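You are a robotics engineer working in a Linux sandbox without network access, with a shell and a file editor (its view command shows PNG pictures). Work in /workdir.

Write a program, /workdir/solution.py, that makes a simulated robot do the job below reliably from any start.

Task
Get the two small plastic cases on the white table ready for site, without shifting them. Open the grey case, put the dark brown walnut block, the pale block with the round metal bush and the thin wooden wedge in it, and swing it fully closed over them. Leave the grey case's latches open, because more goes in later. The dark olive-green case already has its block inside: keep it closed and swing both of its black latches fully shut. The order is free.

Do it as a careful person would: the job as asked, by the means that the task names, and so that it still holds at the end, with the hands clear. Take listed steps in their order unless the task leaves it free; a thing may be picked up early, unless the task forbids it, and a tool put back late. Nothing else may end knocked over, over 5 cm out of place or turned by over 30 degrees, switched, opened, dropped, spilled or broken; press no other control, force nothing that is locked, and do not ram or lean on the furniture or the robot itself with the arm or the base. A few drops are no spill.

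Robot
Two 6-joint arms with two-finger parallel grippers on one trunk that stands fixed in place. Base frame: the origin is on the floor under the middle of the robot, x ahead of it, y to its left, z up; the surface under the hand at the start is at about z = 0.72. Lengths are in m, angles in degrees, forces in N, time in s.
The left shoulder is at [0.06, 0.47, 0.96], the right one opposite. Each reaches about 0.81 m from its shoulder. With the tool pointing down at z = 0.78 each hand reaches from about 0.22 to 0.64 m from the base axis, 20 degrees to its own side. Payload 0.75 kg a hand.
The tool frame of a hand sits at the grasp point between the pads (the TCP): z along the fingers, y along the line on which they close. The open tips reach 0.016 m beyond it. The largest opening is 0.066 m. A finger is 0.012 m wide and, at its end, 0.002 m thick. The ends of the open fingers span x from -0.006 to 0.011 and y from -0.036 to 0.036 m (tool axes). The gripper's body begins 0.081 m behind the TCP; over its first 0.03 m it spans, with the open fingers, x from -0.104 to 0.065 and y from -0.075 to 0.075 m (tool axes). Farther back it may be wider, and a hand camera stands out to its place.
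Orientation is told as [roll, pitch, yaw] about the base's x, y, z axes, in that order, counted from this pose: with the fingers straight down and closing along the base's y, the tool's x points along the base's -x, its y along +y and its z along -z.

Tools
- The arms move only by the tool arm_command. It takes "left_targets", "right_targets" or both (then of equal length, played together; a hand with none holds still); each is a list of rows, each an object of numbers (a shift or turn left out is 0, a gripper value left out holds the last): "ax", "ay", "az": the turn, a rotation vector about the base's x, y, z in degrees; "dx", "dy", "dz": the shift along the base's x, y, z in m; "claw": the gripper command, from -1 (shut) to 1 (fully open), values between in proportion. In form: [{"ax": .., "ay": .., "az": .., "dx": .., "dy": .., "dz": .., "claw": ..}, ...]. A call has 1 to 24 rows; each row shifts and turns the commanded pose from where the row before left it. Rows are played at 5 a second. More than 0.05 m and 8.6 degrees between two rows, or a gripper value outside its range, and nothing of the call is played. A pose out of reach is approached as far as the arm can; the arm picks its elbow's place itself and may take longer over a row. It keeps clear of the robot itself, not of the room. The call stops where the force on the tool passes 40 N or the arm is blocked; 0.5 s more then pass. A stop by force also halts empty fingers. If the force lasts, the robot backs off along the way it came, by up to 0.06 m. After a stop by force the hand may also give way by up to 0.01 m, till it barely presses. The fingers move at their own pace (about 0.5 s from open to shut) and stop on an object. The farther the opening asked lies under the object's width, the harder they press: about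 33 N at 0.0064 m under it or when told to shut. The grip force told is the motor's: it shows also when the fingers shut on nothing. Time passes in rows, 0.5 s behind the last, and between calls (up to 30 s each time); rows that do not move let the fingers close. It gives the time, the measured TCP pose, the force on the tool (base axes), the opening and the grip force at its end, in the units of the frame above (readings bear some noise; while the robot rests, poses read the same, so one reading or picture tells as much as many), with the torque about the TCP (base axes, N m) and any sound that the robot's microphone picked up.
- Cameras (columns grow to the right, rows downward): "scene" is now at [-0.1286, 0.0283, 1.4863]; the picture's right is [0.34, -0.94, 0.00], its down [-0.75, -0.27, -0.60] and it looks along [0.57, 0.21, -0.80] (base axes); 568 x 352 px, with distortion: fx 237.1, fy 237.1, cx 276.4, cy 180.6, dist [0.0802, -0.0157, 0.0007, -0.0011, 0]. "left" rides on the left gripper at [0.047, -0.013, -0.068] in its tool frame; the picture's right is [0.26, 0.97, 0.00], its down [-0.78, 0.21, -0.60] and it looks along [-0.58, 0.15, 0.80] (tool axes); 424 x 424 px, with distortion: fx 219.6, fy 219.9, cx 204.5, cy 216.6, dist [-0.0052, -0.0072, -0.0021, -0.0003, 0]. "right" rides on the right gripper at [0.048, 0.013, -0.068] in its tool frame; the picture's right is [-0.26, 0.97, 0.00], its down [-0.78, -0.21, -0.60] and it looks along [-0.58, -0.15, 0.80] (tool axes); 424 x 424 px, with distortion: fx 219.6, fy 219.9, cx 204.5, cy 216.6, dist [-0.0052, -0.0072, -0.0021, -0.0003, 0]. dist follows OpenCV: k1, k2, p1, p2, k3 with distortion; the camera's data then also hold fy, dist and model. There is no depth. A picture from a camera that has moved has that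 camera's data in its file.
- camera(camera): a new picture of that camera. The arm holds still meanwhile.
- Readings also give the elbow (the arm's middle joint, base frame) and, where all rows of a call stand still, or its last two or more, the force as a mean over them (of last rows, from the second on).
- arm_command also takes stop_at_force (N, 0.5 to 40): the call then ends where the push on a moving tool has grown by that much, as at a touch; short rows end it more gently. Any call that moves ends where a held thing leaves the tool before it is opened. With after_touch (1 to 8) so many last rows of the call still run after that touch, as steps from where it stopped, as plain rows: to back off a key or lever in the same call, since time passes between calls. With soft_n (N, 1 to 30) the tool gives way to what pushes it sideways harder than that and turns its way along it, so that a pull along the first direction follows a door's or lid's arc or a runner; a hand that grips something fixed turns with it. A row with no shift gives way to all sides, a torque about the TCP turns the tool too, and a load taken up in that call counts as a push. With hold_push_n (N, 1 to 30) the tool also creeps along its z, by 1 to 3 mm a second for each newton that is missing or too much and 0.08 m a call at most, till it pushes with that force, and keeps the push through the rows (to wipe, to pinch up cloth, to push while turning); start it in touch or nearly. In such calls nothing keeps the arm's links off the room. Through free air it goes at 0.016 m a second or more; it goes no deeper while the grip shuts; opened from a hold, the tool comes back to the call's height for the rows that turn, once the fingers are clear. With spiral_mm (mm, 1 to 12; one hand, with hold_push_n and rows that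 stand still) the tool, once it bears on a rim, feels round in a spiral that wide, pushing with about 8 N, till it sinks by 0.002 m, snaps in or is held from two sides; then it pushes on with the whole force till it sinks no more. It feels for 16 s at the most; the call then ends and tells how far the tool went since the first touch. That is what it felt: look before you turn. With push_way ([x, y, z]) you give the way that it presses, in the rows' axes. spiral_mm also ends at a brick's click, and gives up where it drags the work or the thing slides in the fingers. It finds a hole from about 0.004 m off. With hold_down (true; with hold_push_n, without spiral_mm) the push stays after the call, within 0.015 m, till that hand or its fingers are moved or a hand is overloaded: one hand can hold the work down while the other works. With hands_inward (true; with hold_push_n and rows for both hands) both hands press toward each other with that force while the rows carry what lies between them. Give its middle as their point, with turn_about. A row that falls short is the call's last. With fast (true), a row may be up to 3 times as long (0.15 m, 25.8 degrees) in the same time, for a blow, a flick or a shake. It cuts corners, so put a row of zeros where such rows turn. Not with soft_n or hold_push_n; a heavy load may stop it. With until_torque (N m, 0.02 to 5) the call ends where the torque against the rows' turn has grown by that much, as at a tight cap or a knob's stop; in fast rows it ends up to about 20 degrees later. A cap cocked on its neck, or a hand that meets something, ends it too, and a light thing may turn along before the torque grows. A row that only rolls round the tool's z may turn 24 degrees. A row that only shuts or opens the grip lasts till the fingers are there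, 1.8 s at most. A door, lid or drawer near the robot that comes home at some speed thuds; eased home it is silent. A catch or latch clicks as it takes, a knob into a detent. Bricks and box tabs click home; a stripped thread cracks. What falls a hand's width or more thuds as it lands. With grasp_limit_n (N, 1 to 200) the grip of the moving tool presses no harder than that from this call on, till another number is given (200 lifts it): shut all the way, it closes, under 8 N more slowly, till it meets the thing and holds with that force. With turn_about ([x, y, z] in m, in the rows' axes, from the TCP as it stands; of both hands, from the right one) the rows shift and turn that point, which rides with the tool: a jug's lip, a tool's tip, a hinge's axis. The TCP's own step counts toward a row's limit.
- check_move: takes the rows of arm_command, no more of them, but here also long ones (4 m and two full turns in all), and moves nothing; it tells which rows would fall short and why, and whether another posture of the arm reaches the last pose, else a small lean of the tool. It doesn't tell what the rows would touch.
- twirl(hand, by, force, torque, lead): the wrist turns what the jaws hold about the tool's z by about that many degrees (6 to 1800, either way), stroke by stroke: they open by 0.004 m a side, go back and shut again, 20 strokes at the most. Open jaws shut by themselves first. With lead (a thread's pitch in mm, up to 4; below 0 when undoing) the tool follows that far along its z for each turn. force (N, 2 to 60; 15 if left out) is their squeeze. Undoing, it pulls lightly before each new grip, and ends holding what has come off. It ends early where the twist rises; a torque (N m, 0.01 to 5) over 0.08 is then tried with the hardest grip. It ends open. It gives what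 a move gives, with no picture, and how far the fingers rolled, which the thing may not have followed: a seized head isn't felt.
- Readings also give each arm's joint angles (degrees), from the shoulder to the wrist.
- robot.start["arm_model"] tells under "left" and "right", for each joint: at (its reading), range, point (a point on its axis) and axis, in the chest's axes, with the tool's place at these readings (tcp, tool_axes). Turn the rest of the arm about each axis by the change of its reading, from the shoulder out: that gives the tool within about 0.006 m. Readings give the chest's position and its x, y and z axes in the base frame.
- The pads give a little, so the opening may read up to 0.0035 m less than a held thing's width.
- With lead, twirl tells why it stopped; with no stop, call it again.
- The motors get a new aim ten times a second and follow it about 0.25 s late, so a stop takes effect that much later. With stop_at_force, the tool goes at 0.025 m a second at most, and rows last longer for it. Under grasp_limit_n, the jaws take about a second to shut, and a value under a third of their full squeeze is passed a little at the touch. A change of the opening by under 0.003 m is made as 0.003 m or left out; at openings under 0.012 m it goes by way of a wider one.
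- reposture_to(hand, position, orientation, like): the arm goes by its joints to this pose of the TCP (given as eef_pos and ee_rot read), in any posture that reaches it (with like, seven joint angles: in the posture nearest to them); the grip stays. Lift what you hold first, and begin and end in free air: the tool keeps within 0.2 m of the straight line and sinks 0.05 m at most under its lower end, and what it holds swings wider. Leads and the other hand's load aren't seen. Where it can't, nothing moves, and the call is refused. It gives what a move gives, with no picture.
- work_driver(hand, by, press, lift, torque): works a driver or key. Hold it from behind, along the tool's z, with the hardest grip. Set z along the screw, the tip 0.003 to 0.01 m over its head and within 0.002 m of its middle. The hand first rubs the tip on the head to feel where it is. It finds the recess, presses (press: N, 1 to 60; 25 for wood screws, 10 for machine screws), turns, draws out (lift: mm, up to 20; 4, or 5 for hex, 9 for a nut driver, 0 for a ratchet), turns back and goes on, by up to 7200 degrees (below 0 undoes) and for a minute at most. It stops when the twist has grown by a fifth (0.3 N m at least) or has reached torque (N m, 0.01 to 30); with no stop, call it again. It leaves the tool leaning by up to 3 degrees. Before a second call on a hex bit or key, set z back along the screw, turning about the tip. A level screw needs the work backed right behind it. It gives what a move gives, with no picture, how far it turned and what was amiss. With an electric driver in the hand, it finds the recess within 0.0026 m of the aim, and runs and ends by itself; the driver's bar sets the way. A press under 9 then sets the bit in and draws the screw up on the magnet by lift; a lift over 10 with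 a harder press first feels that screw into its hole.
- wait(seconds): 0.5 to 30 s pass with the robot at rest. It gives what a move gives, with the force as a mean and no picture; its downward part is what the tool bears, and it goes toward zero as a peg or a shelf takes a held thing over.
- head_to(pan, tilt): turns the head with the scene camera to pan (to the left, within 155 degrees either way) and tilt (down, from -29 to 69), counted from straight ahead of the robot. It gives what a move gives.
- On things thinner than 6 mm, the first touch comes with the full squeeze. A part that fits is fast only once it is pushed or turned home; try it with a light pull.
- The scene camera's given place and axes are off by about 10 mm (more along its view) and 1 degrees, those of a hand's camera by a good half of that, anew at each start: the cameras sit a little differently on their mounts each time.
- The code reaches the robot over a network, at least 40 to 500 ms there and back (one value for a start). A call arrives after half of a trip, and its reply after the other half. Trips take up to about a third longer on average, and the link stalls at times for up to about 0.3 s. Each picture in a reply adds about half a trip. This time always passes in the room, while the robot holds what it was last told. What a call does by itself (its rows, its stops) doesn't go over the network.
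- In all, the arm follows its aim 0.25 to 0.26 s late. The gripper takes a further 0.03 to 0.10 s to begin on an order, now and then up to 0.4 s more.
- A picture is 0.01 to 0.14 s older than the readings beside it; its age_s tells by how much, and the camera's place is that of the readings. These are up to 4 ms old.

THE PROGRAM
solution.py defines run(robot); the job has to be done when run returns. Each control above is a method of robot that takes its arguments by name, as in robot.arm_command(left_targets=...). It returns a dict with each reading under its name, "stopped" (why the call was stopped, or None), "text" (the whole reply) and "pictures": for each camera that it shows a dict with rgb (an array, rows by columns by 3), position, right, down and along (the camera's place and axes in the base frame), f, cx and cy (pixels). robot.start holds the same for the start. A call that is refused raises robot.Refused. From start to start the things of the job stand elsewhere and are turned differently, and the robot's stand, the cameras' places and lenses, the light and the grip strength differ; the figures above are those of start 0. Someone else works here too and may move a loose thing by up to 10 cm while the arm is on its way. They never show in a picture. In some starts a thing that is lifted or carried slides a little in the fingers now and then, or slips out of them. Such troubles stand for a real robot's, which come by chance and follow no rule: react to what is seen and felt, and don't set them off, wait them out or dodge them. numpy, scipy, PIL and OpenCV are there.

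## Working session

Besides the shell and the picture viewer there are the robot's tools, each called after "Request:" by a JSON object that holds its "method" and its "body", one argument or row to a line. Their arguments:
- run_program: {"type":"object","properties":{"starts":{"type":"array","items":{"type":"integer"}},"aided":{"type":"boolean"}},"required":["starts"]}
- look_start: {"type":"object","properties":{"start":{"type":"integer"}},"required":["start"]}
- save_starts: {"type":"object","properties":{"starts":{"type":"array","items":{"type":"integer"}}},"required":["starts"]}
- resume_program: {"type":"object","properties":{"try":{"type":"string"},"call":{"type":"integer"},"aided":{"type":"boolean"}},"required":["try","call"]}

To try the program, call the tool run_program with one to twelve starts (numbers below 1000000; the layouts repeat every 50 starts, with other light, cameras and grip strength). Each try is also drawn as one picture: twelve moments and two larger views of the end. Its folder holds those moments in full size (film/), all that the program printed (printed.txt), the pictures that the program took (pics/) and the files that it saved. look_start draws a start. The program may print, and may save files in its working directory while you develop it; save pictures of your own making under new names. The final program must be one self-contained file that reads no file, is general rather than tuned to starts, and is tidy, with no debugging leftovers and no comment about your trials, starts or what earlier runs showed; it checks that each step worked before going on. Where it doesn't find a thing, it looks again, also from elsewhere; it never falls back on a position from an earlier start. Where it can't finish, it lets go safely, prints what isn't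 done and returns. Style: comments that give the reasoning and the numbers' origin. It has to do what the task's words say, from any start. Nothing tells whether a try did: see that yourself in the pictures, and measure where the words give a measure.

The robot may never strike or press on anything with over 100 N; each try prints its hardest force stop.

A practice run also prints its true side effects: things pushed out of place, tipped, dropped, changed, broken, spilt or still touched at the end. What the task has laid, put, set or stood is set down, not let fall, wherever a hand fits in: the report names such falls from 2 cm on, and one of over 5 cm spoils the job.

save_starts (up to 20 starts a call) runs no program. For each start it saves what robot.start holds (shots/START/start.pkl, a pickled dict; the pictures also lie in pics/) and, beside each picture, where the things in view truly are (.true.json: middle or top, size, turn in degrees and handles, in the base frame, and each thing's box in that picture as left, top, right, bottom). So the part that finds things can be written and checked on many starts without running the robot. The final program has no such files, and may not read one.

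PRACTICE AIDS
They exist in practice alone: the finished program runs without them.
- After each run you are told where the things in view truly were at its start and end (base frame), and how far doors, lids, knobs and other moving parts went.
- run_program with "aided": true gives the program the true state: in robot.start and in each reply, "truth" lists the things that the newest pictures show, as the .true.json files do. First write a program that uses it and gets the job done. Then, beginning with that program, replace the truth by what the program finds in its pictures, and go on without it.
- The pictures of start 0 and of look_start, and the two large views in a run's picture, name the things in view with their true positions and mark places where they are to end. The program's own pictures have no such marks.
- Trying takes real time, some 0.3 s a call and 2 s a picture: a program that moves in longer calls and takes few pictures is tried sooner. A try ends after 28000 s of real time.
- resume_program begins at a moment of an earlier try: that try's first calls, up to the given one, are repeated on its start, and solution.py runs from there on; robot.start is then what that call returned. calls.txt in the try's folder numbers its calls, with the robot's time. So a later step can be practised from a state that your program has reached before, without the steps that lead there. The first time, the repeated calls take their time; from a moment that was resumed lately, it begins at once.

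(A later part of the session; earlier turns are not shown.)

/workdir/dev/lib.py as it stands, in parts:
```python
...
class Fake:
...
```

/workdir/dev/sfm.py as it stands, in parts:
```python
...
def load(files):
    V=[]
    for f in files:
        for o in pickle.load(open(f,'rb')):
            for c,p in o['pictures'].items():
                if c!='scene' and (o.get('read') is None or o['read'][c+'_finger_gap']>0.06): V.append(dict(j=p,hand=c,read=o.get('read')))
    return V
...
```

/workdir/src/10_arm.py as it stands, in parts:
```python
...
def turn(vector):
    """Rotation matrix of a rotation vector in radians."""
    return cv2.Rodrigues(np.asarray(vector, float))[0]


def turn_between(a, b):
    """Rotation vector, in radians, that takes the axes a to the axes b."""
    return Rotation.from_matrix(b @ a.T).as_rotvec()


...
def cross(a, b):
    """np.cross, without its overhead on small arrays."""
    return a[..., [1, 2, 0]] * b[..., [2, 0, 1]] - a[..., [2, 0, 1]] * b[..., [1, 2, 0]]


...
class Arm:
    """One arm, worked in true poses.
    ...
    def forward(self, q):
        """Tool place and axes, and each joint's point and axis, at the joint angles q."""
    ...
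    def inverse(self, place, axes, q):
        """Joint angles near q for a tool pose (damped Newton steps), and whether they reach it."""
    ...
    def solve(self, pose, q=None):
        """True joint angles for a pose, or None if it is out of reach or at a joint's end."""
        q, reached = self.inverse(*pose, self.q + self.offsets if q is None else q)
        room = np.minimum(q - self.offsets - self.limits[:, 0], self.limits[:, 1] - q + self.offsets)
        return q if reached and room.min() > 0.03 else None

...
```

```bash
cd /workdir; cat dev/lib.py dev/collect.py dev/e1.py dev/pm.py; ls shots/0 shots/0/pics; python3 -c "
import json;d=json.load(open('shots/0/pics/000_scene.true.json'));print(json.dumps(d)[:5000])"
```

```text
import glob,pickle,json,sys,time,os
sys.path.insert(0,'/workdir/dev')
for f in sorted(glob.glob('/workdir/src/*.py')): exec(compile(open(f).read(),f,'exec'))
from ov import grid
np.set_printoptions(suppress=True,linewidth=180)
class Fake:
    def __init__(s,start): s.start=start
def load6(s,run='006'):
    start,log=pickle.load(open(f'/workdir/runs/{run}_start{s}/log.pkl','rb'))
    r=Fake(start);arms={h:Arm(r,h) for h in('left','right')}
    V=[View(arms[h],start['pictures'][h]) for h in arms]
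    for h,o,p in log:
        if h=='scene': continue
        arms[h].note(o);V.append(View(arms[h],p))
    return start,list(arms.values()),V
def truth(s):
    T={}
    for c in ['scene','left','right']:
        for t in json.load(open(f'/workdir/shots/{s}/pics/000_{c}.true.json'))['things']:
            n=t['name']
            if 'latch' in n: n=('olive ' if t['pivot'][2]>0.78 else 'grey ')+n
            T[n]=t
    return T
S6=[0,2,3,6,7,8,11,22]
def start_of(s): return pickle.load(open(f'/workdir/shots/{s}/start.pkl','rb'))
def arms_of(s,f='/workdir/dev/mounts2.pkl'):
    M=pickle.load(open(f,'rb'));r=Fake(start_of(s));A={}
    for h in('left','right'):
        a=Arm(r,h);a.mount=M[s,h][0];a.offsets=M[s,h][3];A[h]=a
    return A
def load_pic(A,f,gap=0.066):
    j=json.load(open(f+'.json')); j['rgb']=cv2.imread(f+'.png')[...,::-1]
    a=A[f.split('_')[-1]]; place,axes=camera_pose(j); tool=axes@a.nominal_mount[1].T; p=place-tool@a.nominal_mount[0]
    q=np.radians(a.robot.start[a.side+'_joint angles'])[a.JOINTS]; p0,R0=a.forward(q)[:2]; sp=turn_between(R0,tool)
    for k in np.linspace(0,1,9)[1:]: q,ok=a.inverse(p0+(p-p0)*k,turn(sp*k)@R0,q)
    a.q=q;a.gap=gap; return View(a,j)
def wire(v,segs,S=3,crop=None,gamma=0.5,col=(0,0,255)):
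    im=cv2.resize(v.rgb[...,::-1],None,fx=S,fy=S,interpolation=cv2.INTER_CUBIC); im=(255*(im/255.)**gamma).astype(np.uint8)
    for a,b in segs:
        px=(v.project(np.linspace(a,b,6))+.5)*S-.5
        cv2.polylines(im,[(px*16).round().astype(np.int32)],False,col,1,cv2.LINE_AA,4)
    if crop: im=im[crop[1]*S:crop[3]*S,crop[0]*S:crop[2]*S]
    return im
def box_segs(lo,hi,o=0):
    C=np.array([[(lo,hi)[i][0],(lo,hi)[j][1],(lo,hi)[k][2]] for i in(0,1) for j in(0,1) for k in(0,1)])+o
    return [(C[a],C[b]) for a in range(8) for b in range(a) if bin(a^b).count('1')==1]
def tri(obs):
    N=np.zeros((3,3));r=np.zeros(3)
    for v,px in obs:
        w=unit(v.local_rays([px])[0]@v.axes.T);P=np.eye(3)-np.outer(w,w);N+=P;r+=P@v.place
    X=np.linalg.solve(N,r);return X,[np.linalg.norm(v.project(X)-px).round(1) for v,px in obs]
def camera_pose(picture):
    axes = np.array([picture["right"], picture["down"], picture["along"]]).T
    return np.array(picture["position"], float), Rotation.from_matrix(axes).as_matrix()
import pickle
def go(arm,p,R,claw=1):
    p=np.array(p,float); p0,Ra=arm.command
    rv=np.degrees(turn_between(Ra,R)); d=p-p0
    n=int(max(1,np.ceil(np.linalg.norm(d)/0.04),np.ceil(np.linalg.norm(rv)/7.5)))
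    rows=[dict(zip(['dx','dy','dz','ax','ay','az'],map(float,np.r_[d,rv]/n)),claw=claw) for _ in range(n)]+[{}]*3
    o=arm.robot.arm_command(**{arm.side+'_targets':rows}); arm.note(o); arm.command=(p,R)
    print(arm.side,p,((arm.read[0]-p)*1000).round(1),np.degrees(arm.q).round(),o['stopped'])
LV=[([0.33,0.25,1.00],(0,15,-15)),([0.44,0.25,0.96],(0,25,-15)),([0.44,0.36,0.96],(0,12,-50)),([0.32,0.36,1.05],(-15,5,-30)),([0.27,0.28,0.93],(0,-12,0)),([0.30,0.14,0.97],(12,5,15)),([0.38,0.12,0.96],(15,5,45)),([0.33,0.12,1.04],(0,12,-20)),([0.30,0.36,1.02],(0,10,0))]
RV=[([0.33,-0.09,1.02],(0,12,15)),([0.40,-0.12,0.97],(0,18,15)),([0.42,-0.24,0.98],(0,12,50)),([0.32,-0.24,1.07],(15,5,30)),([0.26,-0.12,0.95],(0,-12,0)),([0.28,-0.02,0.99],(-5,5,-15)),([0.34,0.0,0.98],(8,-5,-40)),([0.30,-0.32,1.02],(0,10,20))]
def run(robot):
    L=Arm(robot,'left');R=Arm(robot,'right');log=[]
    go(R,[0.30,-0.32,1.05],tool_axes(0,10,20))
    for a,V in((L,LV),(R,RV)):
        for p,r in V:
            go(a,p,tool_axes(*r)); o=robot.camera(camera=a.side); log.append((a.side,a.reply,o['pictures'][a.side]))
    o=robot.camera(camera='scene'); log.append(('scene',None,o['pictures']['scene']))
    pickle.dump((robot.start,log),open('log.pkl','wb'))
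def run(robot):
    L=Arm(robot,'left');R=Arm(robot,'right')
    R.move((np.array([0.30,-0.32,1.05]),tool_axes(0,10,20)))
    rng=np.random.default_rng(1); log=[]
    def mv(p,A,**k):
        a=L.command; L.move((p,A),**k); log.append((a,L.command,L.q.copy(),L.force,k))
    for big in range(9):
        p=rng.uniform([0.32,0.15,0.96],[0.52,0.38,1.0]); r=rng.uniform([-15,-35,-100],[15,10,80]); A=tool_axes(*r)
        mv(p,A)
        for k in range(8):
            d=rng.normal(size=3)*rng.choice([0.003,0.008,0.02]); d[2]=np.clip(p[2]+d[2],0.94,1.05)-p[2]
            if k%4==0: d=np.array([0,0,-0.02]) if p[2]>0.96 else np.array([0,0,0.02])
            p=p+d
            if k%4==3: A=turn(rng.normal(size=3)*0.05)@A
            mv(p,A,pace=0.01,rest=int(rng.choice([0,2])))
    pickle.dump((robot.start,log),open('log.pkl','wb'))
import cv2,sys,numpy as np,glob
sys.path.insert(0,'/workdir/dev')
from ov import grid
# pm.py cols scale gamma files
cols,sc,g=int(sys.argv[1]),float(sys.argv[2]),float(sys.argv[3]);ims=[]
for f in sys.argv[4:]:
    i=cv2.resize(cv2.imread(f),None,fx=sc,fy=sc,interpolation=cv2.INTER_CUBIC if sc>1 else cv2.INTER_AREA); i=(255*(i/255.)**g).astype(np.uint8)
    cv2.putText(i,f[-22:-4],(3,12),0,0.4,(0,0,255),1); ims.append(i)
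cv2.imwrite('/workdir/dev/m1.png',grid(ims,cols))
shots/0:
pics
start.pkl

shots/0/pics:
000_left.json
000_left.png
000_left.true.json
000_right.json
000_right.png
000_right.true.json
000_scene.json
000_scene.png
000_scene.true.json
{"time_s": 0.0, "things": [{"name": "rough walnut block", "centre": [0.409, 0.458, 0.74], "size": [0.13, 0.06, 0.04], "yaw": -28.0, "tilt": 0, "foot_top_z": [0.72, 0.76], "box": [208, 146, 244, 177]}, {"name": "bushed block", "centre": [0.309, 0.268, 0.741], "size": [0.08, 0.06, 0.04], "yaw": 85.0, "tilt": 1, "foot_top_z": [0.72, 0.761], "box": [246, 181, 273, 206]}, {"name": "left latch", "centre": [0.374, 0.03, 0.804], "handles": [[0.351, 0.03, 0.805]], "moves": "turns", "axis": [0.0, -1.0, 0.0], "pivot": [0.402, 0.03, 0.796], "now": 70.0, "shut_open": [0.0, 70.0], "box": [322, 180, 338, 195]}, {"name": "right latch", "centre": [0.374, -0.111, 0.804], "handles": [[0.351, -0.111, 0.804]], "moves": "turns", "axis": [0.0, -1.0, 0.0], "pivot": [0.402, -0.111, 0.795], "now": 70.0, "shut_open": [0.0, 70.0], "box": [364, 191, 380, 207]}, {"name": "oak wedge", "centre": [0.303, 0.121, 0.729], "size": [0.09, 0.03, 0.018], "yaw": 101.0, "tilt": 0, "foot_top_z": [0.72, 0.738], "box": [284, 204, 310, 214]}, {"name": "left latch", "centre": [0.364, 0.324, 0.765], "handles": [[0.34, 0.324, 0.765]], "moves": "turns", "axis": [0.01, -1.0, 0.0], "pivot": [0.391, 0.324, 0.756], "now": 70.0, "shut_open": [0.0, 70.0], "box": [244, 168, 260, 181]}, {"name": "brass bush", "centre": [0.308, 0.268, 0.765], "moves": "slides", "axis": [0.02, 0.0, -1.0], "now": 0.0, "shut_open": [0.0, 0.016], "box": [255, 184, 263, 192]}, {"name": "pull jig case lid", "centre": [0.537, 0.255, 0.815], "handles": [[0.392, 0.254, 0.804]], "moves": "turns", "axis": [-0.01, 1.0, 0.0], "pivot":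 [0.683, 0.256, 0.795], "now": -0.0, "shut_open": [0.0, 105.0], "box": [247, 114, 316, 173]}, {"name": "hinge jig case lid", "centre": [0.548, -0.04, 0.854], "handles": [[0.402, -0.04, 0.843]], "moves": "turns", "axis": [0.0, 1.0, 0.0], "pivot": [0.693, -0.04, 0.833], "now": -0.0, "shut_open": [0.0, 105.0], "box": [325, 118, 393, 188]}, {"name": "right latch", "centre": [0.365, 0.183, 0.765], "handles": [[0.341, 0.183, 0.765]], "moves": "turns", "axis": [0.01, -1.0, 0.0], "pivot": [0.392, 0.183, 0.756], "now": 70.0, "shut_open": [0.0, 70.0], "box": [280, 177, 295, 191]}, {"name": "pull jig case", "centre": [0.519, 0.255, 0.757], "size": [0.21, 0.321, 0.072], "yaw": -90.0, "tilt": 0, "foot_top_z": [0.721, 0.794], "box": [246, 130, 316, 186]}, {"name": "shop rag", "centre": [0.468, 0.201, 0.721], "corners": [[0.332, 0.31, 0.721], [0.373, 0.054, 0.721], [0.613, 0.09, 0.721], [0.572, 0.345, 0.721]], "top_z": 0.722, "own_corners": [[0.613, 0.09, 0.721], [0.572, 0.345, 0.721], [0.332, 0.31, 0.721], [0.373, 0.054, 0.721]], "lies_open": 1.0, "box": [254, 152, 324, 198]}, {"name": "hinge jig case", "centre": [0.529, -0.04, 0.776], "size": [0.21, 0.321, 0.112], "yaw": -90.0, "tilt": 0, "foot_top_z": [0.72, 0.833], "box": [320, 124, 389, 206]}, {"name": "nut driver", "centre": [0.335, 0.629, 0.853], "size": [0.03, 0.03, 0.245], "yaw": 90.0, "tilt": 0, "foot_top_z": [0.731, 0.976], "box": [150, 113, 161, 137]}, {"name": "battery pack", "centre": [0.712, 0.31, 0.758], "size": [0.112, 0.074, 0.06], "yaw": 90.0, "tilt": 87, "foot_top_z": [0.719, 0.796], "box": [280, 111, 297, 119]}]}
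```

View /workdir/start0/pics/000_scene.png

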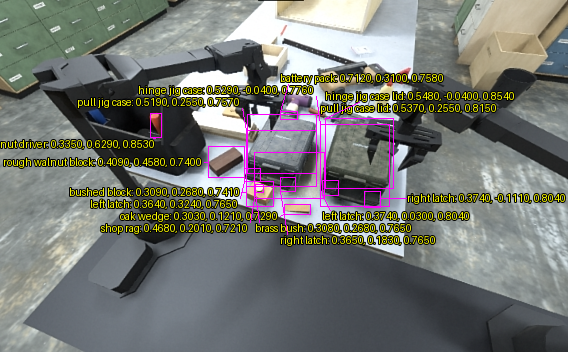

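```bash
cd /workdir; ls runs/006_start7/pics | head -50; python3 dev/pm.py 5 0.85 0.7 runs/006_start7/pics/*_left.png runs/006_start7/pics/*_right.png; cat dev/ov.py | head -30
```

```text
000_left.json
000_left.png
000_right.json
000_right.png
000_scene.json
000_scene.png
003_left.json
003_left.png
006_left.json
006_left.png
008_left.json
008_left.png
010_left.json
010_left.png
013_left.json
013_left.png
015_left.json
015_left.png
018_left.json
018_left.png
021_left.json
021_left.png
023_left.json
023_left.png
026_right.json
026_right.png
028_right.json
028_right.png
030_right.json
030_right.png
033_right.json
033_right.png
035_right.json
035_right.png
038_right.json
038_right.png
040_right.json
040_right.png
043_right.json
043_right.png
044_scene.json
044_scene.png
import cv2,json,numpy as np,pickle,sys
def cam(j):
    R=np.array([j['right'],j['down'],j['along']],float)
    return R,np.array(j['position'],float),np.array([[j['f'],0,j['cx']],[0,j['fy'],j['cy']],[0,0,1]]),np.array(j['dist'],float)
def proj(j,P):
    R,c,K,d=cam(j)
    Q=(np.asarray(P,float)-c)@R.T
    uv=cv2.projectPoints(Q.reshape(-1,1,3),np.zeros(3),np.zeros(3),K,d)[0].reshape(-1,2)
    uv[(Q[:,2]<0.01)|(np.hypot(Q[:,0],Q[:,1])>1.6*Q[:,2])]=np.nan
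    return uv
def box(t):
    a=np.radians(t['yaw']);R=np.array([[np.cos(a),-np.sin(a),0],[np.sin(a),np.cos(a),0],[0,0,1]])
    return np.array([t['centre']+R@(np.array([i,j,k])*np.array(t['size'])/2) for i in(-1,1) for j in(-1,1) for k in (-1,1)])
E=[(a,b) for a in range(8) for b in range(a) if bin(a^b).count('1')==1]
def line(im,j,a,b,S,col):
    uv=proj(j,np.linspace(a,b,12))
    for p,q in zip(uv,uv[1:]):
        if np.isfinite(p+q).all(): cv2.line(im,tuple(((p+.5)*S-.5).round().astype(int).tolist()),tuple(((q+.5)*S-.5).round().astype(int).tolist()),col,1)
def draw(j,rgb,T,S=2):
    im=cv2.resize(rgb[...,::-1],None,fx=S,fy=S,interpolation=cv2.INTER_CUBIC)
    im=(255*(im/255.)**0.7).astype(np.uint8)
    for t in T:
        if 'size' in t and t['name'] in('rough walnut block','bushed block','oak wedge'):
            B=box(t)
            for a,b in E: line(im,j,B[a],B[b],S,(0,0,255))
        for p in t.get('handles',[])+([t['pivot']] if 'pivot' in t else [])+([t['centre']] if 'bush' in t['name'] else []):
            u=proj(j,[p])[0]
            if np.isfinite(u).all(): cv2.circle(im,tuple((u*S).astype(int).tolist()),3,(0,255,0),-1)
    return im
def grid(ims,cols):
```

View /workdir/dev/m1.png

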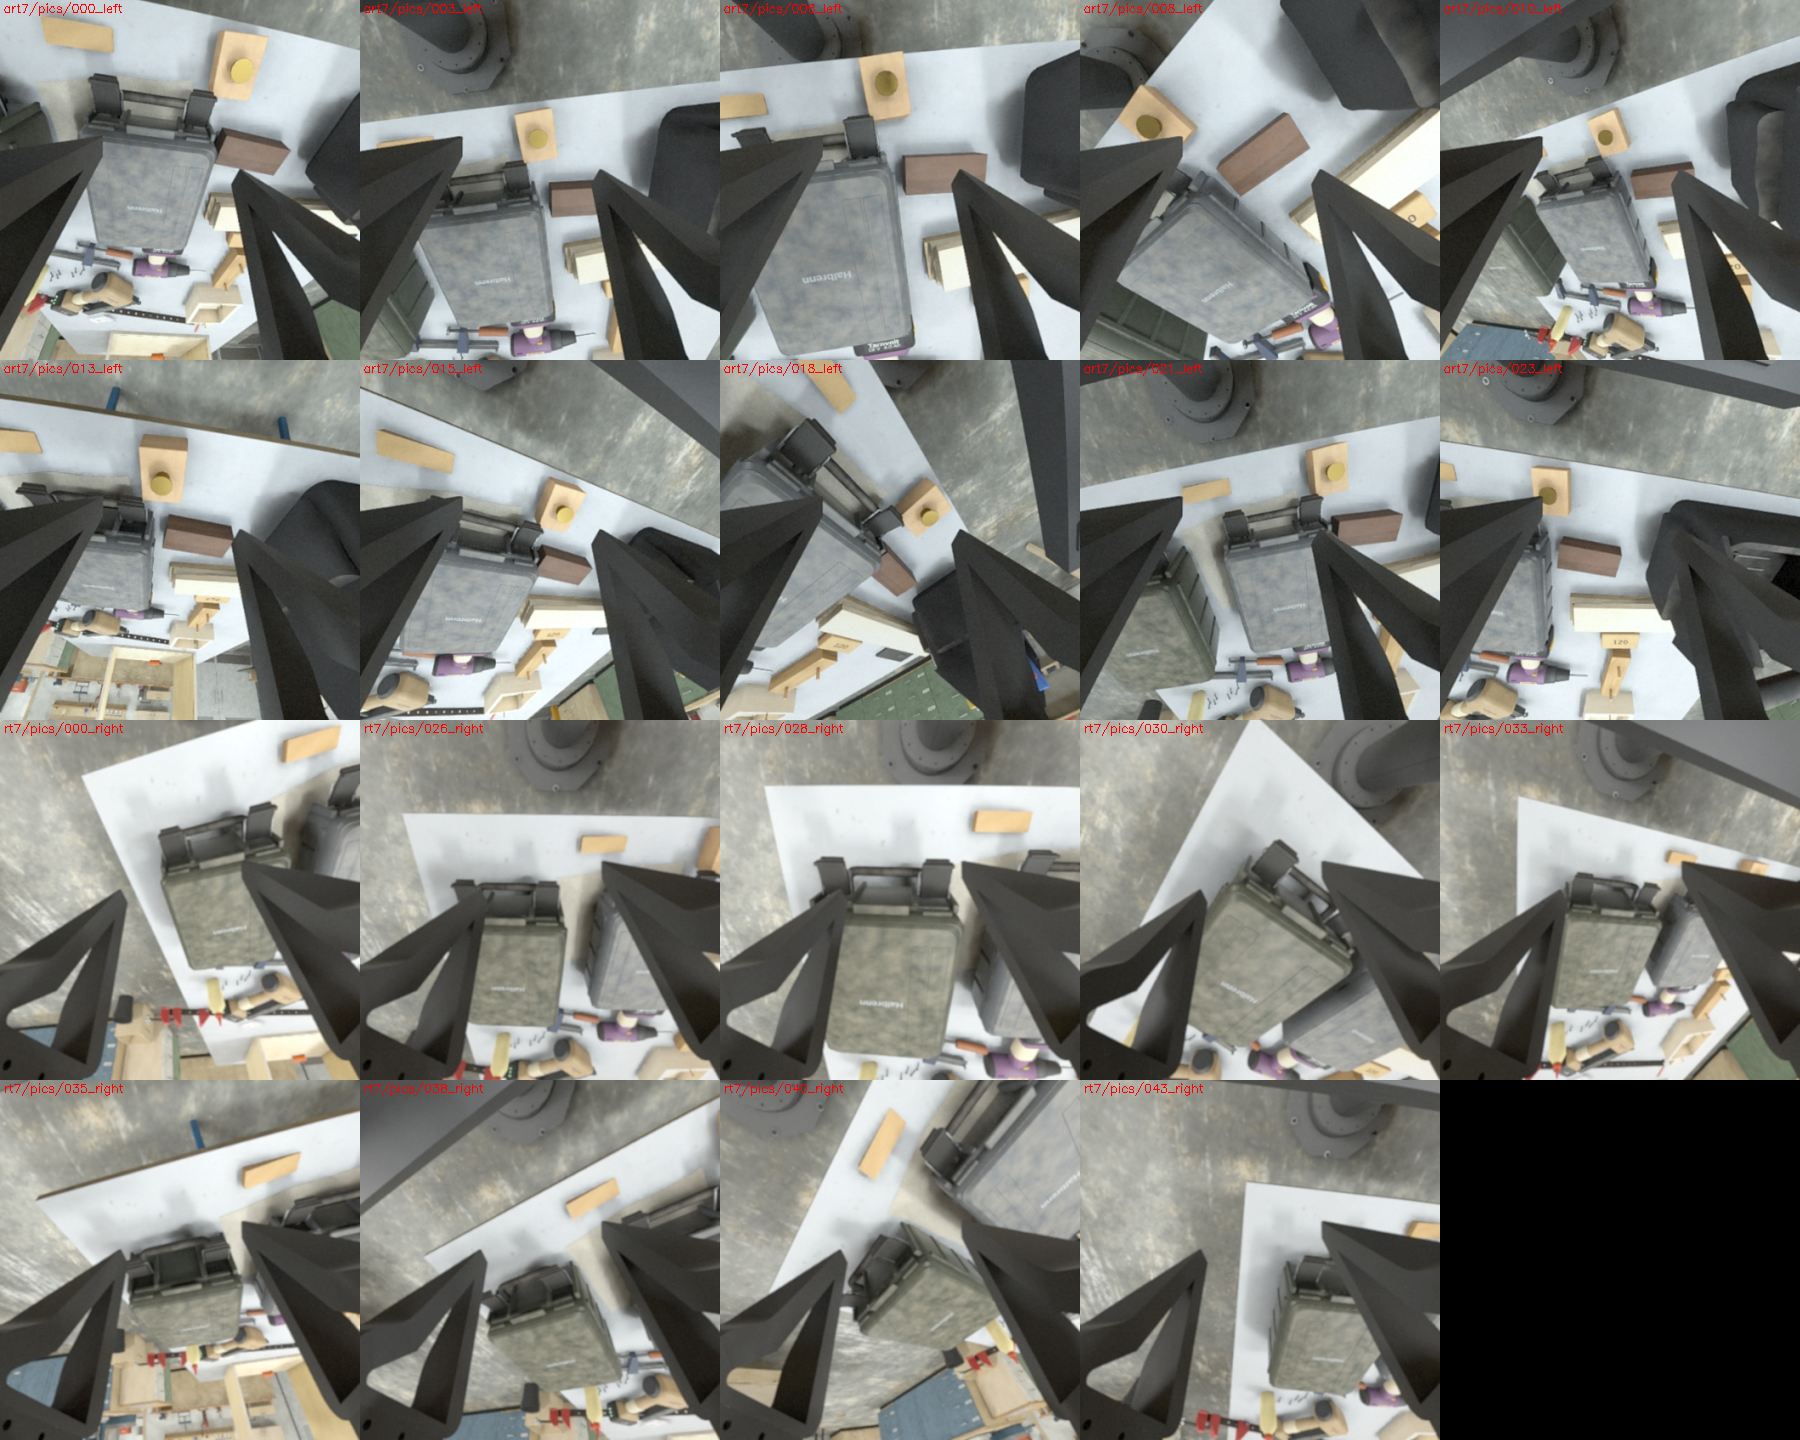

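```bash
cd /workdir; cat > dev/t12.py <<'E'
exec(open('/workdir/dev/lib.py').read())
import matplotlib
E
python3 dev/t12.py; cat > dev/t12.py <<'E'
exec(open('/workdir/dev/lib.py').read())
from scipy.optimize import least_squares
for s in (0,11,7):
    start,log=pickle.load(open(f'/workdir/runs/015_start{s}/log.pkl','rb'))
    a=Arm(Fake(start),'left'); q=a.q.copy(); paths=[];Q=[]
    for c0,c1,qr,F,k in log:
        sp=turn_between(c0[1],c1[1]); P=[]
        for t in np.linspace(0,1,7):
            q,ok=a.inverse(c0[0]+(c1[0]-c0[0])*t,turn(sp*t)@c0[1],q); P.append(q.copy())
        paths.append(np.degrees(P));Q.append(np.degrees(qr))
    paths=np.array(paths);Q=np.array(Q)
    pickle.dump((paths,Q),open(f'/tmp/lag{s}.pkl','wb'))
    if s==0:
        for i in range(30): print((paths[i,-1]-paths[i,0]).round(1),(Q[i]-paths[i,-1]).round(2),log[i][4])
    def sim(w,b,j):
        x=paths[0,0,j]+b;o=[]
        for P in paths:
            for c in P[:,j]: x=np.clip(x,c+b-w,c+b+w)
            o.append(x)
        return np.array(o)-Q[:,j]
    for j in range(6):
        r=min((least_squares(lambda p:sim(p[0],p[1],j),[w0,0],bounds=([0,-5],[5,5])) for w0 in(0.2,0.6,1.2)),key=lambda r:r.cost)
        print(s,j,r.x.round(2),'rms',np.sqrt((r.fun**2).mean()).round(2),'raw',np.std(Q[:,j]-paths[:,-1,j]).round(2))
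E
python3 dev/t12.py
```

```text
[ -9.5  -8.8  23.5 -17.7 -35.1 -20.8] [-0.16  0.85 -0.55  1.53  0.74 -1.31] {}
[ 0.   1.7  2.3 -1.3 -3.8  1.8] [-0.32 -0.94 -0.02  1.51  0.35 -1.9 ] {'pace': 0.01, 'rest': 0}
[-0.8  0.3  0.9 -0.1 -1.4 -0.4] [-0.32 -1.1   0.04  1.54  0.1  -1.7 ] {'pace': 0.01, 'rest': 2}
[-0.6 -1.   1.   0.2 -0.2 -0.7] [-0.09 -0.09 -0.06  1.16  0.28 -1.34] {'pace': 0.01, 'rest': 0}
[  0.    0.6  -1.4   1.6   2.8 -10.1] [-0.32 -0.77  0.59  1.57 -0.13 -1.38] {'pace': 0.01, 'rest': 0}
[ 0.  -1.7 -2.3  1.1  3.9 -1.6] [-0.37  0.91  0.55  1.08 -0.14 -1.1 ] {'pace': 0.01, 'rest': 0}
[-3.2  0.   1.9  0.8 -2.6 -3.1] [-0.39  0.79 -0.4   1.3   0.47 -1.3 ] {'pace': 0.01, 'rest': 2}
[-4.3  5.4 -8.9  2.6  2.5 -6.4] [-0.4  -0.47  0.1   1.33  0.3  -1.35] {'pace': 0.01, 'rest': 2}
[-0.9 -6.7  7.1  3.8 -1.8 -5.2] [-0.39  1.15 -0.54  1.3   0.87 -1.32] {'pace': 0.01, 'rest': 2}
[ 12.4  15.  -25.   17.9  24.9  60.5] [ 0.22 -0.54  0.47 -0.73 -0.1   0.37] {}
[ 0.   0.9  2.7  0.2 -3.6 -0.6] [ 0.3  -0.75 -0.13 -0.56  0.2   0.91] {'pace': 0.01, 'rest': 0}
[ 1.6  3.8 -8.9 -0.5  4.8  2.5] [ 0.12 -0.55  0.62 -0.3  -0.4   0.33] {'pace': 0.01, 'rest': 2}
[ 2.4 -3.6  4.8 -0.2 -1.5  2.3] [ 0.13  1.44 -0.14 -0.33  0.03  0.37] {'pace': 0.01, 'rest': 2}
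[ 1.2  1.3 -2.2  0.7  3.6 -3.2] [ 0.09  0.1   0.58 -0.62 -0.41  0.69] {'pace': 0.01, 'rest': 0}
[ 0.   0.8  2.8  0.2 -3.5 -0.6] [ 0.25 -0.61 -0.3  -0.67  0.11  0.81] {'pace': 0.01, 'rest': 0}
[-0.7  0.4 -2.  -0.   1.7 -0.4] [ 0.63 -0.59  0.43 -0.7  -0.31  0.91] {'pace': 0.01, 'rest': 2}
[ 0.4 -0.6  1.1  0.  -0.6  0.3] [ 0.29  0.   -0.34 -0.6   0.13  0.61] {'pace': 0.01, 'rest': 0}
[ 1.8  0.3  0.1 -2.9 -1.3  2.4] [-0.09 -0.23 -0.34  0.18  0.32 -0.07] {'pace': 0.01, 'rest': 0}
[ -18.3  -21.5   34.3   29.6  -28.  -111.1] [-0.46  1.39 -0.86  0.74  1.25 -0.48] {}
[ 0.   2.   2.3  3.  -3.4 -4. ] [-0.61 -0.35 -0.5   0.81  1.27 -0.93] {'pace': 0.01, 'rest': 0}
[ 0.1 -4.6  6.3  1.3 -1.3 -1.6] [-0.4   0.96 -0.51  0.66  1.32 -0.72] {'pace': 0.01, 'rest': 2}
[-3.  -3.8 -1.9 -3.2  6.1  2.3] [-0.39  0.97  0.14  0.84  0.92 -0.9 ] {'pace': 0.01, 'rest': 2}
[-0.4 -0.4 -0.1  2.4  1.5 -1.4] [-0.12  1.2  -0.23  0.09  1.01 -0.08] {'pace': 0.01, 'rest': 0}
[ 0.   2.2  2.4  3.1 -3.5 -4.3] [-0.57 -0.53 -0.91  0.24  1.84 -0.25] {'pace': 0.01, 'rest': 0}
[ 1.8  0.4 -1.6 -1.2 -0.2  2.8] [-0.67 -0.38  0.13  0.81  1.34 -0.79] {'pace': 0.01, 'rest': 2}
[ 5.4 -1.9  0.6 -2.4 -2.1  6.7] [-0.96  1.23 -0.57  1.18  1.41 -1.41] {'pace': 0.01, 'rest': 0}
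[ 1.  -1.3  1.6  1.9 -2.3  0.4] [-0.93  1.23 -0.62  0.87  1.39 -1.38] {'pace': 0.01, 'rest': 0}
[ -1.   38.8 -61.8 -38.8  53.  103. ] [ 0.19 -0.89  1.02 -0.07 -0.49 -0.24] {}
[ 0.   0.5  3.   0.  -3.6 -0.1] [ 0.12 -0.59 -0.16 -0.1   0.18  0.04] {'pace': 0.01, 'rest': 0}
[ 0.2 -0.5 -1.3  0.   1.7  0.2] [-0.05 -0.1   0.41 -0.09 -0.24 -0.19] {'pace': 0.01, 'rest': 0}
0 0 [ 0.02 -0.23] rms 0.39 raw 0.4
0 1 [0.9  0.55] rms 0.36 raw 0.85
0 2 [ 0.4  -0.24] rms 0.49 raw 0.62
0 3 [0.16 0.54] rms 0.77 raw 0.77
0 4 [0.25 0.71] rms 0.66 raw 0.71
0 5 [ 0.01 -0.45] rms 0.73 raw 0.73
11 0 [ 0.   -0.26] rms 0.44 raw 0.44
11 1 [0.92 0.35] rms 0.38 raw 0.88
11 2 [ 0.4  -0.13] rms 0.52 raw 0.65
11 3 [0.32 0.71] rms 0.92 raw 0.92
11 4 [0.21 0.8 ] rms 0.82 raw 0.85
11 5 [ 0.  -0.6] rms 0.85 raw 0.85
7 0 [ 0.01 -0.36] rms 0.45 raw 0.45
7 1 [0.89 0.33] rms 0.43 raw 0.86
7 2 [ 0.46 -0.46] rms 0.53 raw 0.66
7 3 [0.37 0.78] rms 0.92 raw 0.93
7 4 [0.3  1.16] rms 0.89 raw 0.94
7 5 [ 0.   -0.65] rms 0.85 raw 0.85Traceback (most recent call last):
  File "/workdir/dev/t12.py", line 2, in <module>
    import matplotlib
ModuleNotFoundError: No module named 'matplotlib'
```

```bash
cd /workdir; cat > dev/t12.py <<'E'
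exec(open('/workdir/dev/lib.py').read())
from scipy.optimize import least_squares
for s in (0,11,7):
    start,log=pickle.load(open(f'/workdir/runs/015_start{s}/log.pkl','rb'))
    a=Arm(Fake(start),'left'); q=a.q.copy(); paths=[];Q=[];Ji=[];RR=[]
    print(start['left_eef_pos'],start['left_ee_rot'])
    for c0,c1,qr,F,k in log:
        sp=turn_between(c0[1],c1[1]); P=[];J=[];R_=[]
        for t in np.linspace(0,1,7):
            q,ok=a.inverse(c0[0]+(c1[0]-c0[0])*t,turn(sp*t)@c0[1],q); P.append(q.copy())
            p,r,pts,ways=a.forward(q); J.append(np.linalg.inv(np.r_[cross(ways,p-pts).T,ways.T])); R_.append(r)
        paths.append(P);Q.append(qr);Ji.append(J);RR.append(R_)
    paths=np.array(paths);Q=np.array(Q);Ji=np.array(Ji);RR=np.array(RR)
    def sim(x,mode):
        w=np.radians(np.abs(x[:6]));d=np.zeros(paths.shape)
        d[...,:3]=x[6:9]/1000; d[...,3:]=np.radians(x[9:12]) if mode==0 else RR@np.radians(x[9:12])
        P=paths+np.einsum('nkij,nkj->nki',Ji,d)+np.radians(x[12:18])
        st=paths[0,0].copy();o=[]
        for pp in P:
            for c in pp: st=np.clip(st,c-w,c+w)
            o.append(st)
        return np.degrees(np.array(o)-Q)
    for mode in(0,1):
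        r=least_squares(lambda x:np.r_[sim(x,mode).ravel(),x[12:]*0.3],np.r_[0.3,1,0.5,0.3,0.3,0.2,np.zeros(12)],loss='soft_l1',f_scale=0.3)
        e=sim(r.x,mode); ce=np.array([np.linalg.solve(Ji[n,-1],np.radians(e[n]))[:3] for n in range(len(e))])*1000
        print(s,mode,'w',r.x[:6].round(2),'dp',r.x[6:9].round(1),'dr',r.x[9:12].round(2),'b',r.x[12:].round(2),'rms',e.std(0).round(2),'mm',ce.std(0).round(1))
    if s==0:
        x=r.x.copy()
        for n in range(0,40): print(np.degrees(paths[n,-1]).round(0),np.degrees(paths[n,-1]-paths[n,0]).round(1),e[n].round(2),ce[n].round(1),log[n][4].get('rest'))
E
python3 dev/t12.py
```

```text
[0.3726, 0.2756, 1.0136] [0.4, 0.4, -0.1]
0 0 w [0.14 0.85 0.34 0.09 0.21 0.21] dp [-6.2 -3.6  0. ] dr [-0.72  0.58 -1.86] b [-0.49  1.1  -0.98 -0.64  0.49  1.53] rms [0.32 0.35 0.41 0.54 0.68 0.44] mm [1.  1.4 1.8]
0 1 w [0.13 0.86 0.39 0.18 0.23 0.27] dp [-0.3 -0.7  7.1] dr [ 0.62 -0.8   0.  ] b [-0.06  1.22  0.19 -0.07 -0.04  0.01] rms [0.14 0.25 0.32 0.19 0.21 0.24] mm [1.  0.6 1.7]
[ 22.  -6. 119. -18.  47.  11.] [ -9.5  -8.8  23.5 -17.7 -35.1 -20.8] [-0.03  0.22  0.08 -0.32 -0.32  0.31] [ 0.9  0.4 -1.4] None
[ 22.  -4. 122. -19.  43.  13.] [ 0.   1.7  2.3 -1.3 -3.8  1.8] [ 0.12  0.33 -0.36 -0.21  0.05  0.25] [ 1.7 -1.   0.1] 0
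[ 22.  -4. 122. -19.  42.  12.] [-0.8  0.3  0.9 -0.1 -1.4 -0.4] [ 0.12  0.34 -0.41 -0.19  0.3   0.43] [ 1.3 -0.6 -0. ] 2
[ 21.  -5. 124. -19.  42.  12.] [-0.6 -1.   1.   0.2 -0.2 -0.7] [-0.12  0.3  -0.32 -0.05  0.15  0.12] [ 1.4  0.5 -0.2] 0
[ 21.  -5. 122. -17.  44.   2.] [  0.    0.6  -1.4   1.6   2.8 -10.1] [ 0.04  0.35 -0.28 -0.42  0.22  0.05] [ 1.2  0.5 -0.5] 0
[ 21.  -6. 120. -16.  48.   0.] [ 0.  -1.7 -2.3  1.1  3.9 -1.6] [ 0.08  0.19 -0.33 -0.03  0.26 -0.09] [ 0.8 -0.6  0.5] 0
[ 18.  -6. 122. -15.  46.  -3.] [-3.2  0.   1.9  0.8 -2.6 -3.1] [ 0.08  0.26 -0.16 -0.11  0.17 -0.04] [ 0.3 -0.2 -0.8] 2
[ 14.  -1. 113. -13.  48.  -9.] [-4.3  5.4 -8.9  2.6  2.5 -6.4] [ 0.1  -0.05  0.11 -0.18 -0.13  0.15] [-0.1 -0.3 -0.1] 2
[ 13.  -8. 120.  -9.  46. -15.] [-0.9 -6.7  7.1  3.8 -1.8 -5.2] [ 0.02  0.06 -0.13 -0.03 -0.04 -0.  ] [ 0.8 -0.3  0.4] 2
[25.  7. 95.  9. 71. 46.] [ 12.4  15.  -25.   17.9  24.9  60.5] [-0.2  -0.01 -0.02  0.26 -0.19 -0.2 ] [1.1 0.2 0.4] None
[25.  8. 98.  9. 68. 45.] [ 0.   0.9  2.7  0.2 -3.6 -0.6] [-0.28  0.13 -0.12  0.08 -0.04 -0.19] [ 1.6  1.3 -0.3] 0
[27. 12. 89.  9. 73. 48.] [ 1.6  3.8 -8.9 -0.5  4.8  2.5] [-0.1   0.02 -0.12  0.16  0.04 -0.18] [ 0.5 -0.   0.6] 2
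[29.  9. 93.  8. 71. 50.] [ 2.4 -3.6  4.8 -0.2 -1.5  2.3] [-0.07 -0.24 -0.21  0.14  0.15 -0.16] [ 0.3 -0.1  2.9] 2
[30. 10. 91.  9. 75. 47.] [ 1.2  1.3 -2.2  0.7  3.6 -3.2] [-0.08 -0.24 -0.14  0.15  0.11  0.01] [ 0.2 -0.   2.6] 0
[30. 11. 94.  9. 71. 46.] [ 0.   0.8  2.8  0.2 -3.5 -0.6] [-0.23  0.02  0.04  0.19  0.04 -0.1 ] [ 0.4  1.  -0.2] 0
[30. 11. 92.  9. 73. 46.] [-0.7  0.4 -2.  -0.   1.7 -0.4] [-0.36  0.01  0.08  0.25 -0.01 -0.22] [ 0.8  1.6 -0.4] 2
[30. 11. 93.  9. 72. 46.] [ 0.4 -0.6  1.1  0.  -0.6  0.3] [-0.28  0.05  0.06  0.16  0.02 -0.19] [ 0.6  1.4 -0.6] 0
[32. 11. 93.  6. 71. 49.] [ 1.8  0.3  0.1 -2.9 -1.3  2.4] [ 0.11 -0.04  0.07 -0.32 -0.16  0.21] [ 0.3  0.1 -0.2] 0
[ 14. -11. 127.  36.  43. -63.] [ -18.3  -21.5   34.3   29.6  -28.  -111.1] [ 0.04  0.09  0.1  -0.1  -0.15  0.16] [-0.1  0.2 -1.1] None
[ 14.  -9. 130.  39.  40. -67.] [ 0.   2.   2.3  3.  -3.4 -4. ] [ 0.19  0.02 -0.19 -0.27  0.35  0.66] [-0.8 -1.2  0.5] 0
[ 14. -13. 136.  40.  38. -68.] [ 0.1 -4.6  6.3  1.3 -1.3 -1.6] [-0.08  0.35 -0.2  -0.23  0.42  0.51] [-0.2  0.1 -1.3] 2
[ 11. -17. 134.  37.  44. -66.] [-3.  -3.8 -1.9 -3.2  6.1  2.3] [-0.11  0.48 -0.18  0.07  0.34  0.11] [ 0.1 -0.1 -1.7] 2
[ 10. -17. 134.  39.  46. -67.] [-0.4 -0.4 -0.1  2.4  1.5 -1.4] [-0.37  0.28  0.19  0.4   0.24 -0.06] [-0.6  1.  -2.2] 0
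[ 10. -15. 136.  43.  42. -72.] [ 0.   2.2  2.4  3.1 -3.5 -4.3] [ 0.08  0.18  0.15  0.1  -0.07  0.21] [-0.8 -0.3 -1.7] 0
[ 12. -15. 135.  41.  42. -69.] [ 1.8  0.4 -1.6 -1.2 -0.2  2.8] [-0.07  0.06 -0.1  -0.03  0.37  0.13] [-0.5 -0.1  0. ] 2
[ 17. -17. 135.  39.  40. -62.] [ 5.4 -1.9  0.6 -2.4 -2.1  6.7] [ 0.22  0.15 -0.02 -0.27  0.22  0.59] [-1.3 -0.8 -1.2] 0
[ 18. -18. 137.  41.  38. -62.] [ 1.  -1.3  1.6  1.9 -2.3  0.4] [ 0.19  0.12 -0.11 -0.34  0.23  0.56] [-0.8 -0.7 -0.6] 0
[17. 21. 75.  2. 91. 41.] [ -1.   38.8 -61.8 -38.8  53.  103. ] [ 0.01  0.33 -0.49  0.13  0.15  0.12] [ 1.4 -1.  -0.1] None
[17. 21. 78.  2. 87. 41.] [ 0.   0.5  3.   0.  -3.6 -0.1] [ 0.07 -0.03  0.01  0.16 -0.08 -0.03] [-0.1 -1.1  0.2] 0
[18. 21. 77.  2. 89. 41.] [ 0.2 -0.5 -1.3  0.   1.7  0.2] [ 0.07 -0.07  0.17  0.13 -0.11  0.08] [-0.6 -0.9 -0.3] 0
[18. 21. 77.  2. 89. 41.] [-0.1 -0.2  0.2 -0.   0.  -0.1] [ 0.07 -0.08  0.25  0.13 -0.13  0.07] [-0.9 -0.7 -0.6] 2
[21. 25. 74. -4. 87. 45.] [ 3.6  4.4 -2.8 -6.3 -2.   3.4] [ 0.16 -0.08 -0.12 -0.13  0.16 -0.14] [-0.3 -0.8  1.3] 0
[21. 26. 77. -4. 84. 45.] [ 0.   0.8  2.6 -0.  -3.4  0.3] [ 0.06 -0.37  0.34 -0.07 -0.01 -0.04] [-1.4  0.3  1.4] 2
[20. 25. 78. -4. 83. 44.] [-0.8 -0.5  0.9 -0.1 -0.4 -0.8] [ 0.04 -0.28  0.43 -0.1  -0.01  0.04] [-1.7  0.7  0.2] 0
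[20. 25. 78. -4. 84. 44.] [-0.3 -0.1 -0.2 -0.   0.3 -0.3] [ 0.05 -0.34  0.42 -0.09 -0.06  0.03] [-1.5  0.4  0.7] 2
[21. 26. 77. -5. 84. 45.] [ 0.6  0.7 -1.  -0.2  0.4  1.1] [-0.04 -0.25  0.17  0.08  0.02 -0.41] [-0.7  0.3  1.2] 0
[ 11.  -5. 114.   8.  55. -54.] [ -9.2 -30.5  37.7  12.9 -28.6 -98.8] [-0.19 -0.31  0.09  0.17  0.13 -0.39] [-0.7  0.9  1.4] None
[ 11.  -3. 117.   9.  51. -55.] [ 0.   1.4  2.5  0.4 -3.9 -0.7] [-0.18 -0.26 -0.1   0.09  0.1  -0.3 ] [0.5 0.8 2.2] 2
[ 11.  -3. 117.   9.  51. -55.] [-0.5  0.2  0.5  0.2 -0.6 -0.7] [-0.09 -0.27  0.04  0.05 -0.1  -0.16] [0.3 0.4 1.6] 2
[ 13.  -2. 116.   8.  51. -53.] [ 2.2  0.5 -0.8 -0.8  0.1  2.6] [-0.18 -0.02  0.02  0.29  0.02 -0.59] [0.1 0.4 0.1] 0
[0.3572, 0.218, 1.043] [0.4, 0.5, 0.0]
11 0 w [ 0.13  0.86  0.39 -0.06  0.16  0.  ] dp [-7.2 -3.5  2.4] dr [-0.55  0.19 -2.56] b [-0.67  1.37 -0.97 -0.23  0.49  1.91] rms [0.31 0.35 0.38 0.63 0.7  0.49] mm [0.8 1.4 1.6]
11 1 w [0.12 0.86 0.4  0.15 0.19 0.22] dp [-1.  -0.5  8. ] dr [ 0.82 -0.87  0.01] b [-0.03  1.2   0.23 -0.08 -0.06  0.  ] rms [0.09 0.22 0.21 0.16 0.18 0.22] mm [0.6 0.5 1.7]
[0.3796, 0.1756, 1.0042] [0.5, 0.4, 0.0]
7 0 w [0.15 0.84 0.44 0.1  0.21 0.24] dp [-6.7 -2.8  4.5] dr [-0.59  0.22 -2.33] b [-0.63  1.44 -0.98 -0.15  0.5   1.72] rms [0.32 0.38 0.42 0.65 0.71 0.51] mm [1.  1.6 1.6]
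7 1 w [ 0.14  0.84  0.45  0.16 -0.25  0.26] dp [-1.1  0.1  9.8] dr [ 0.85 -0.81  0.  ] b [-0.04  1.34  0.09 -0.01 -0.06 -0.  ] rms [0.14 0.24 0.24 0.17 0.2  0.25] mm [0.8 0.7 1.6]
```

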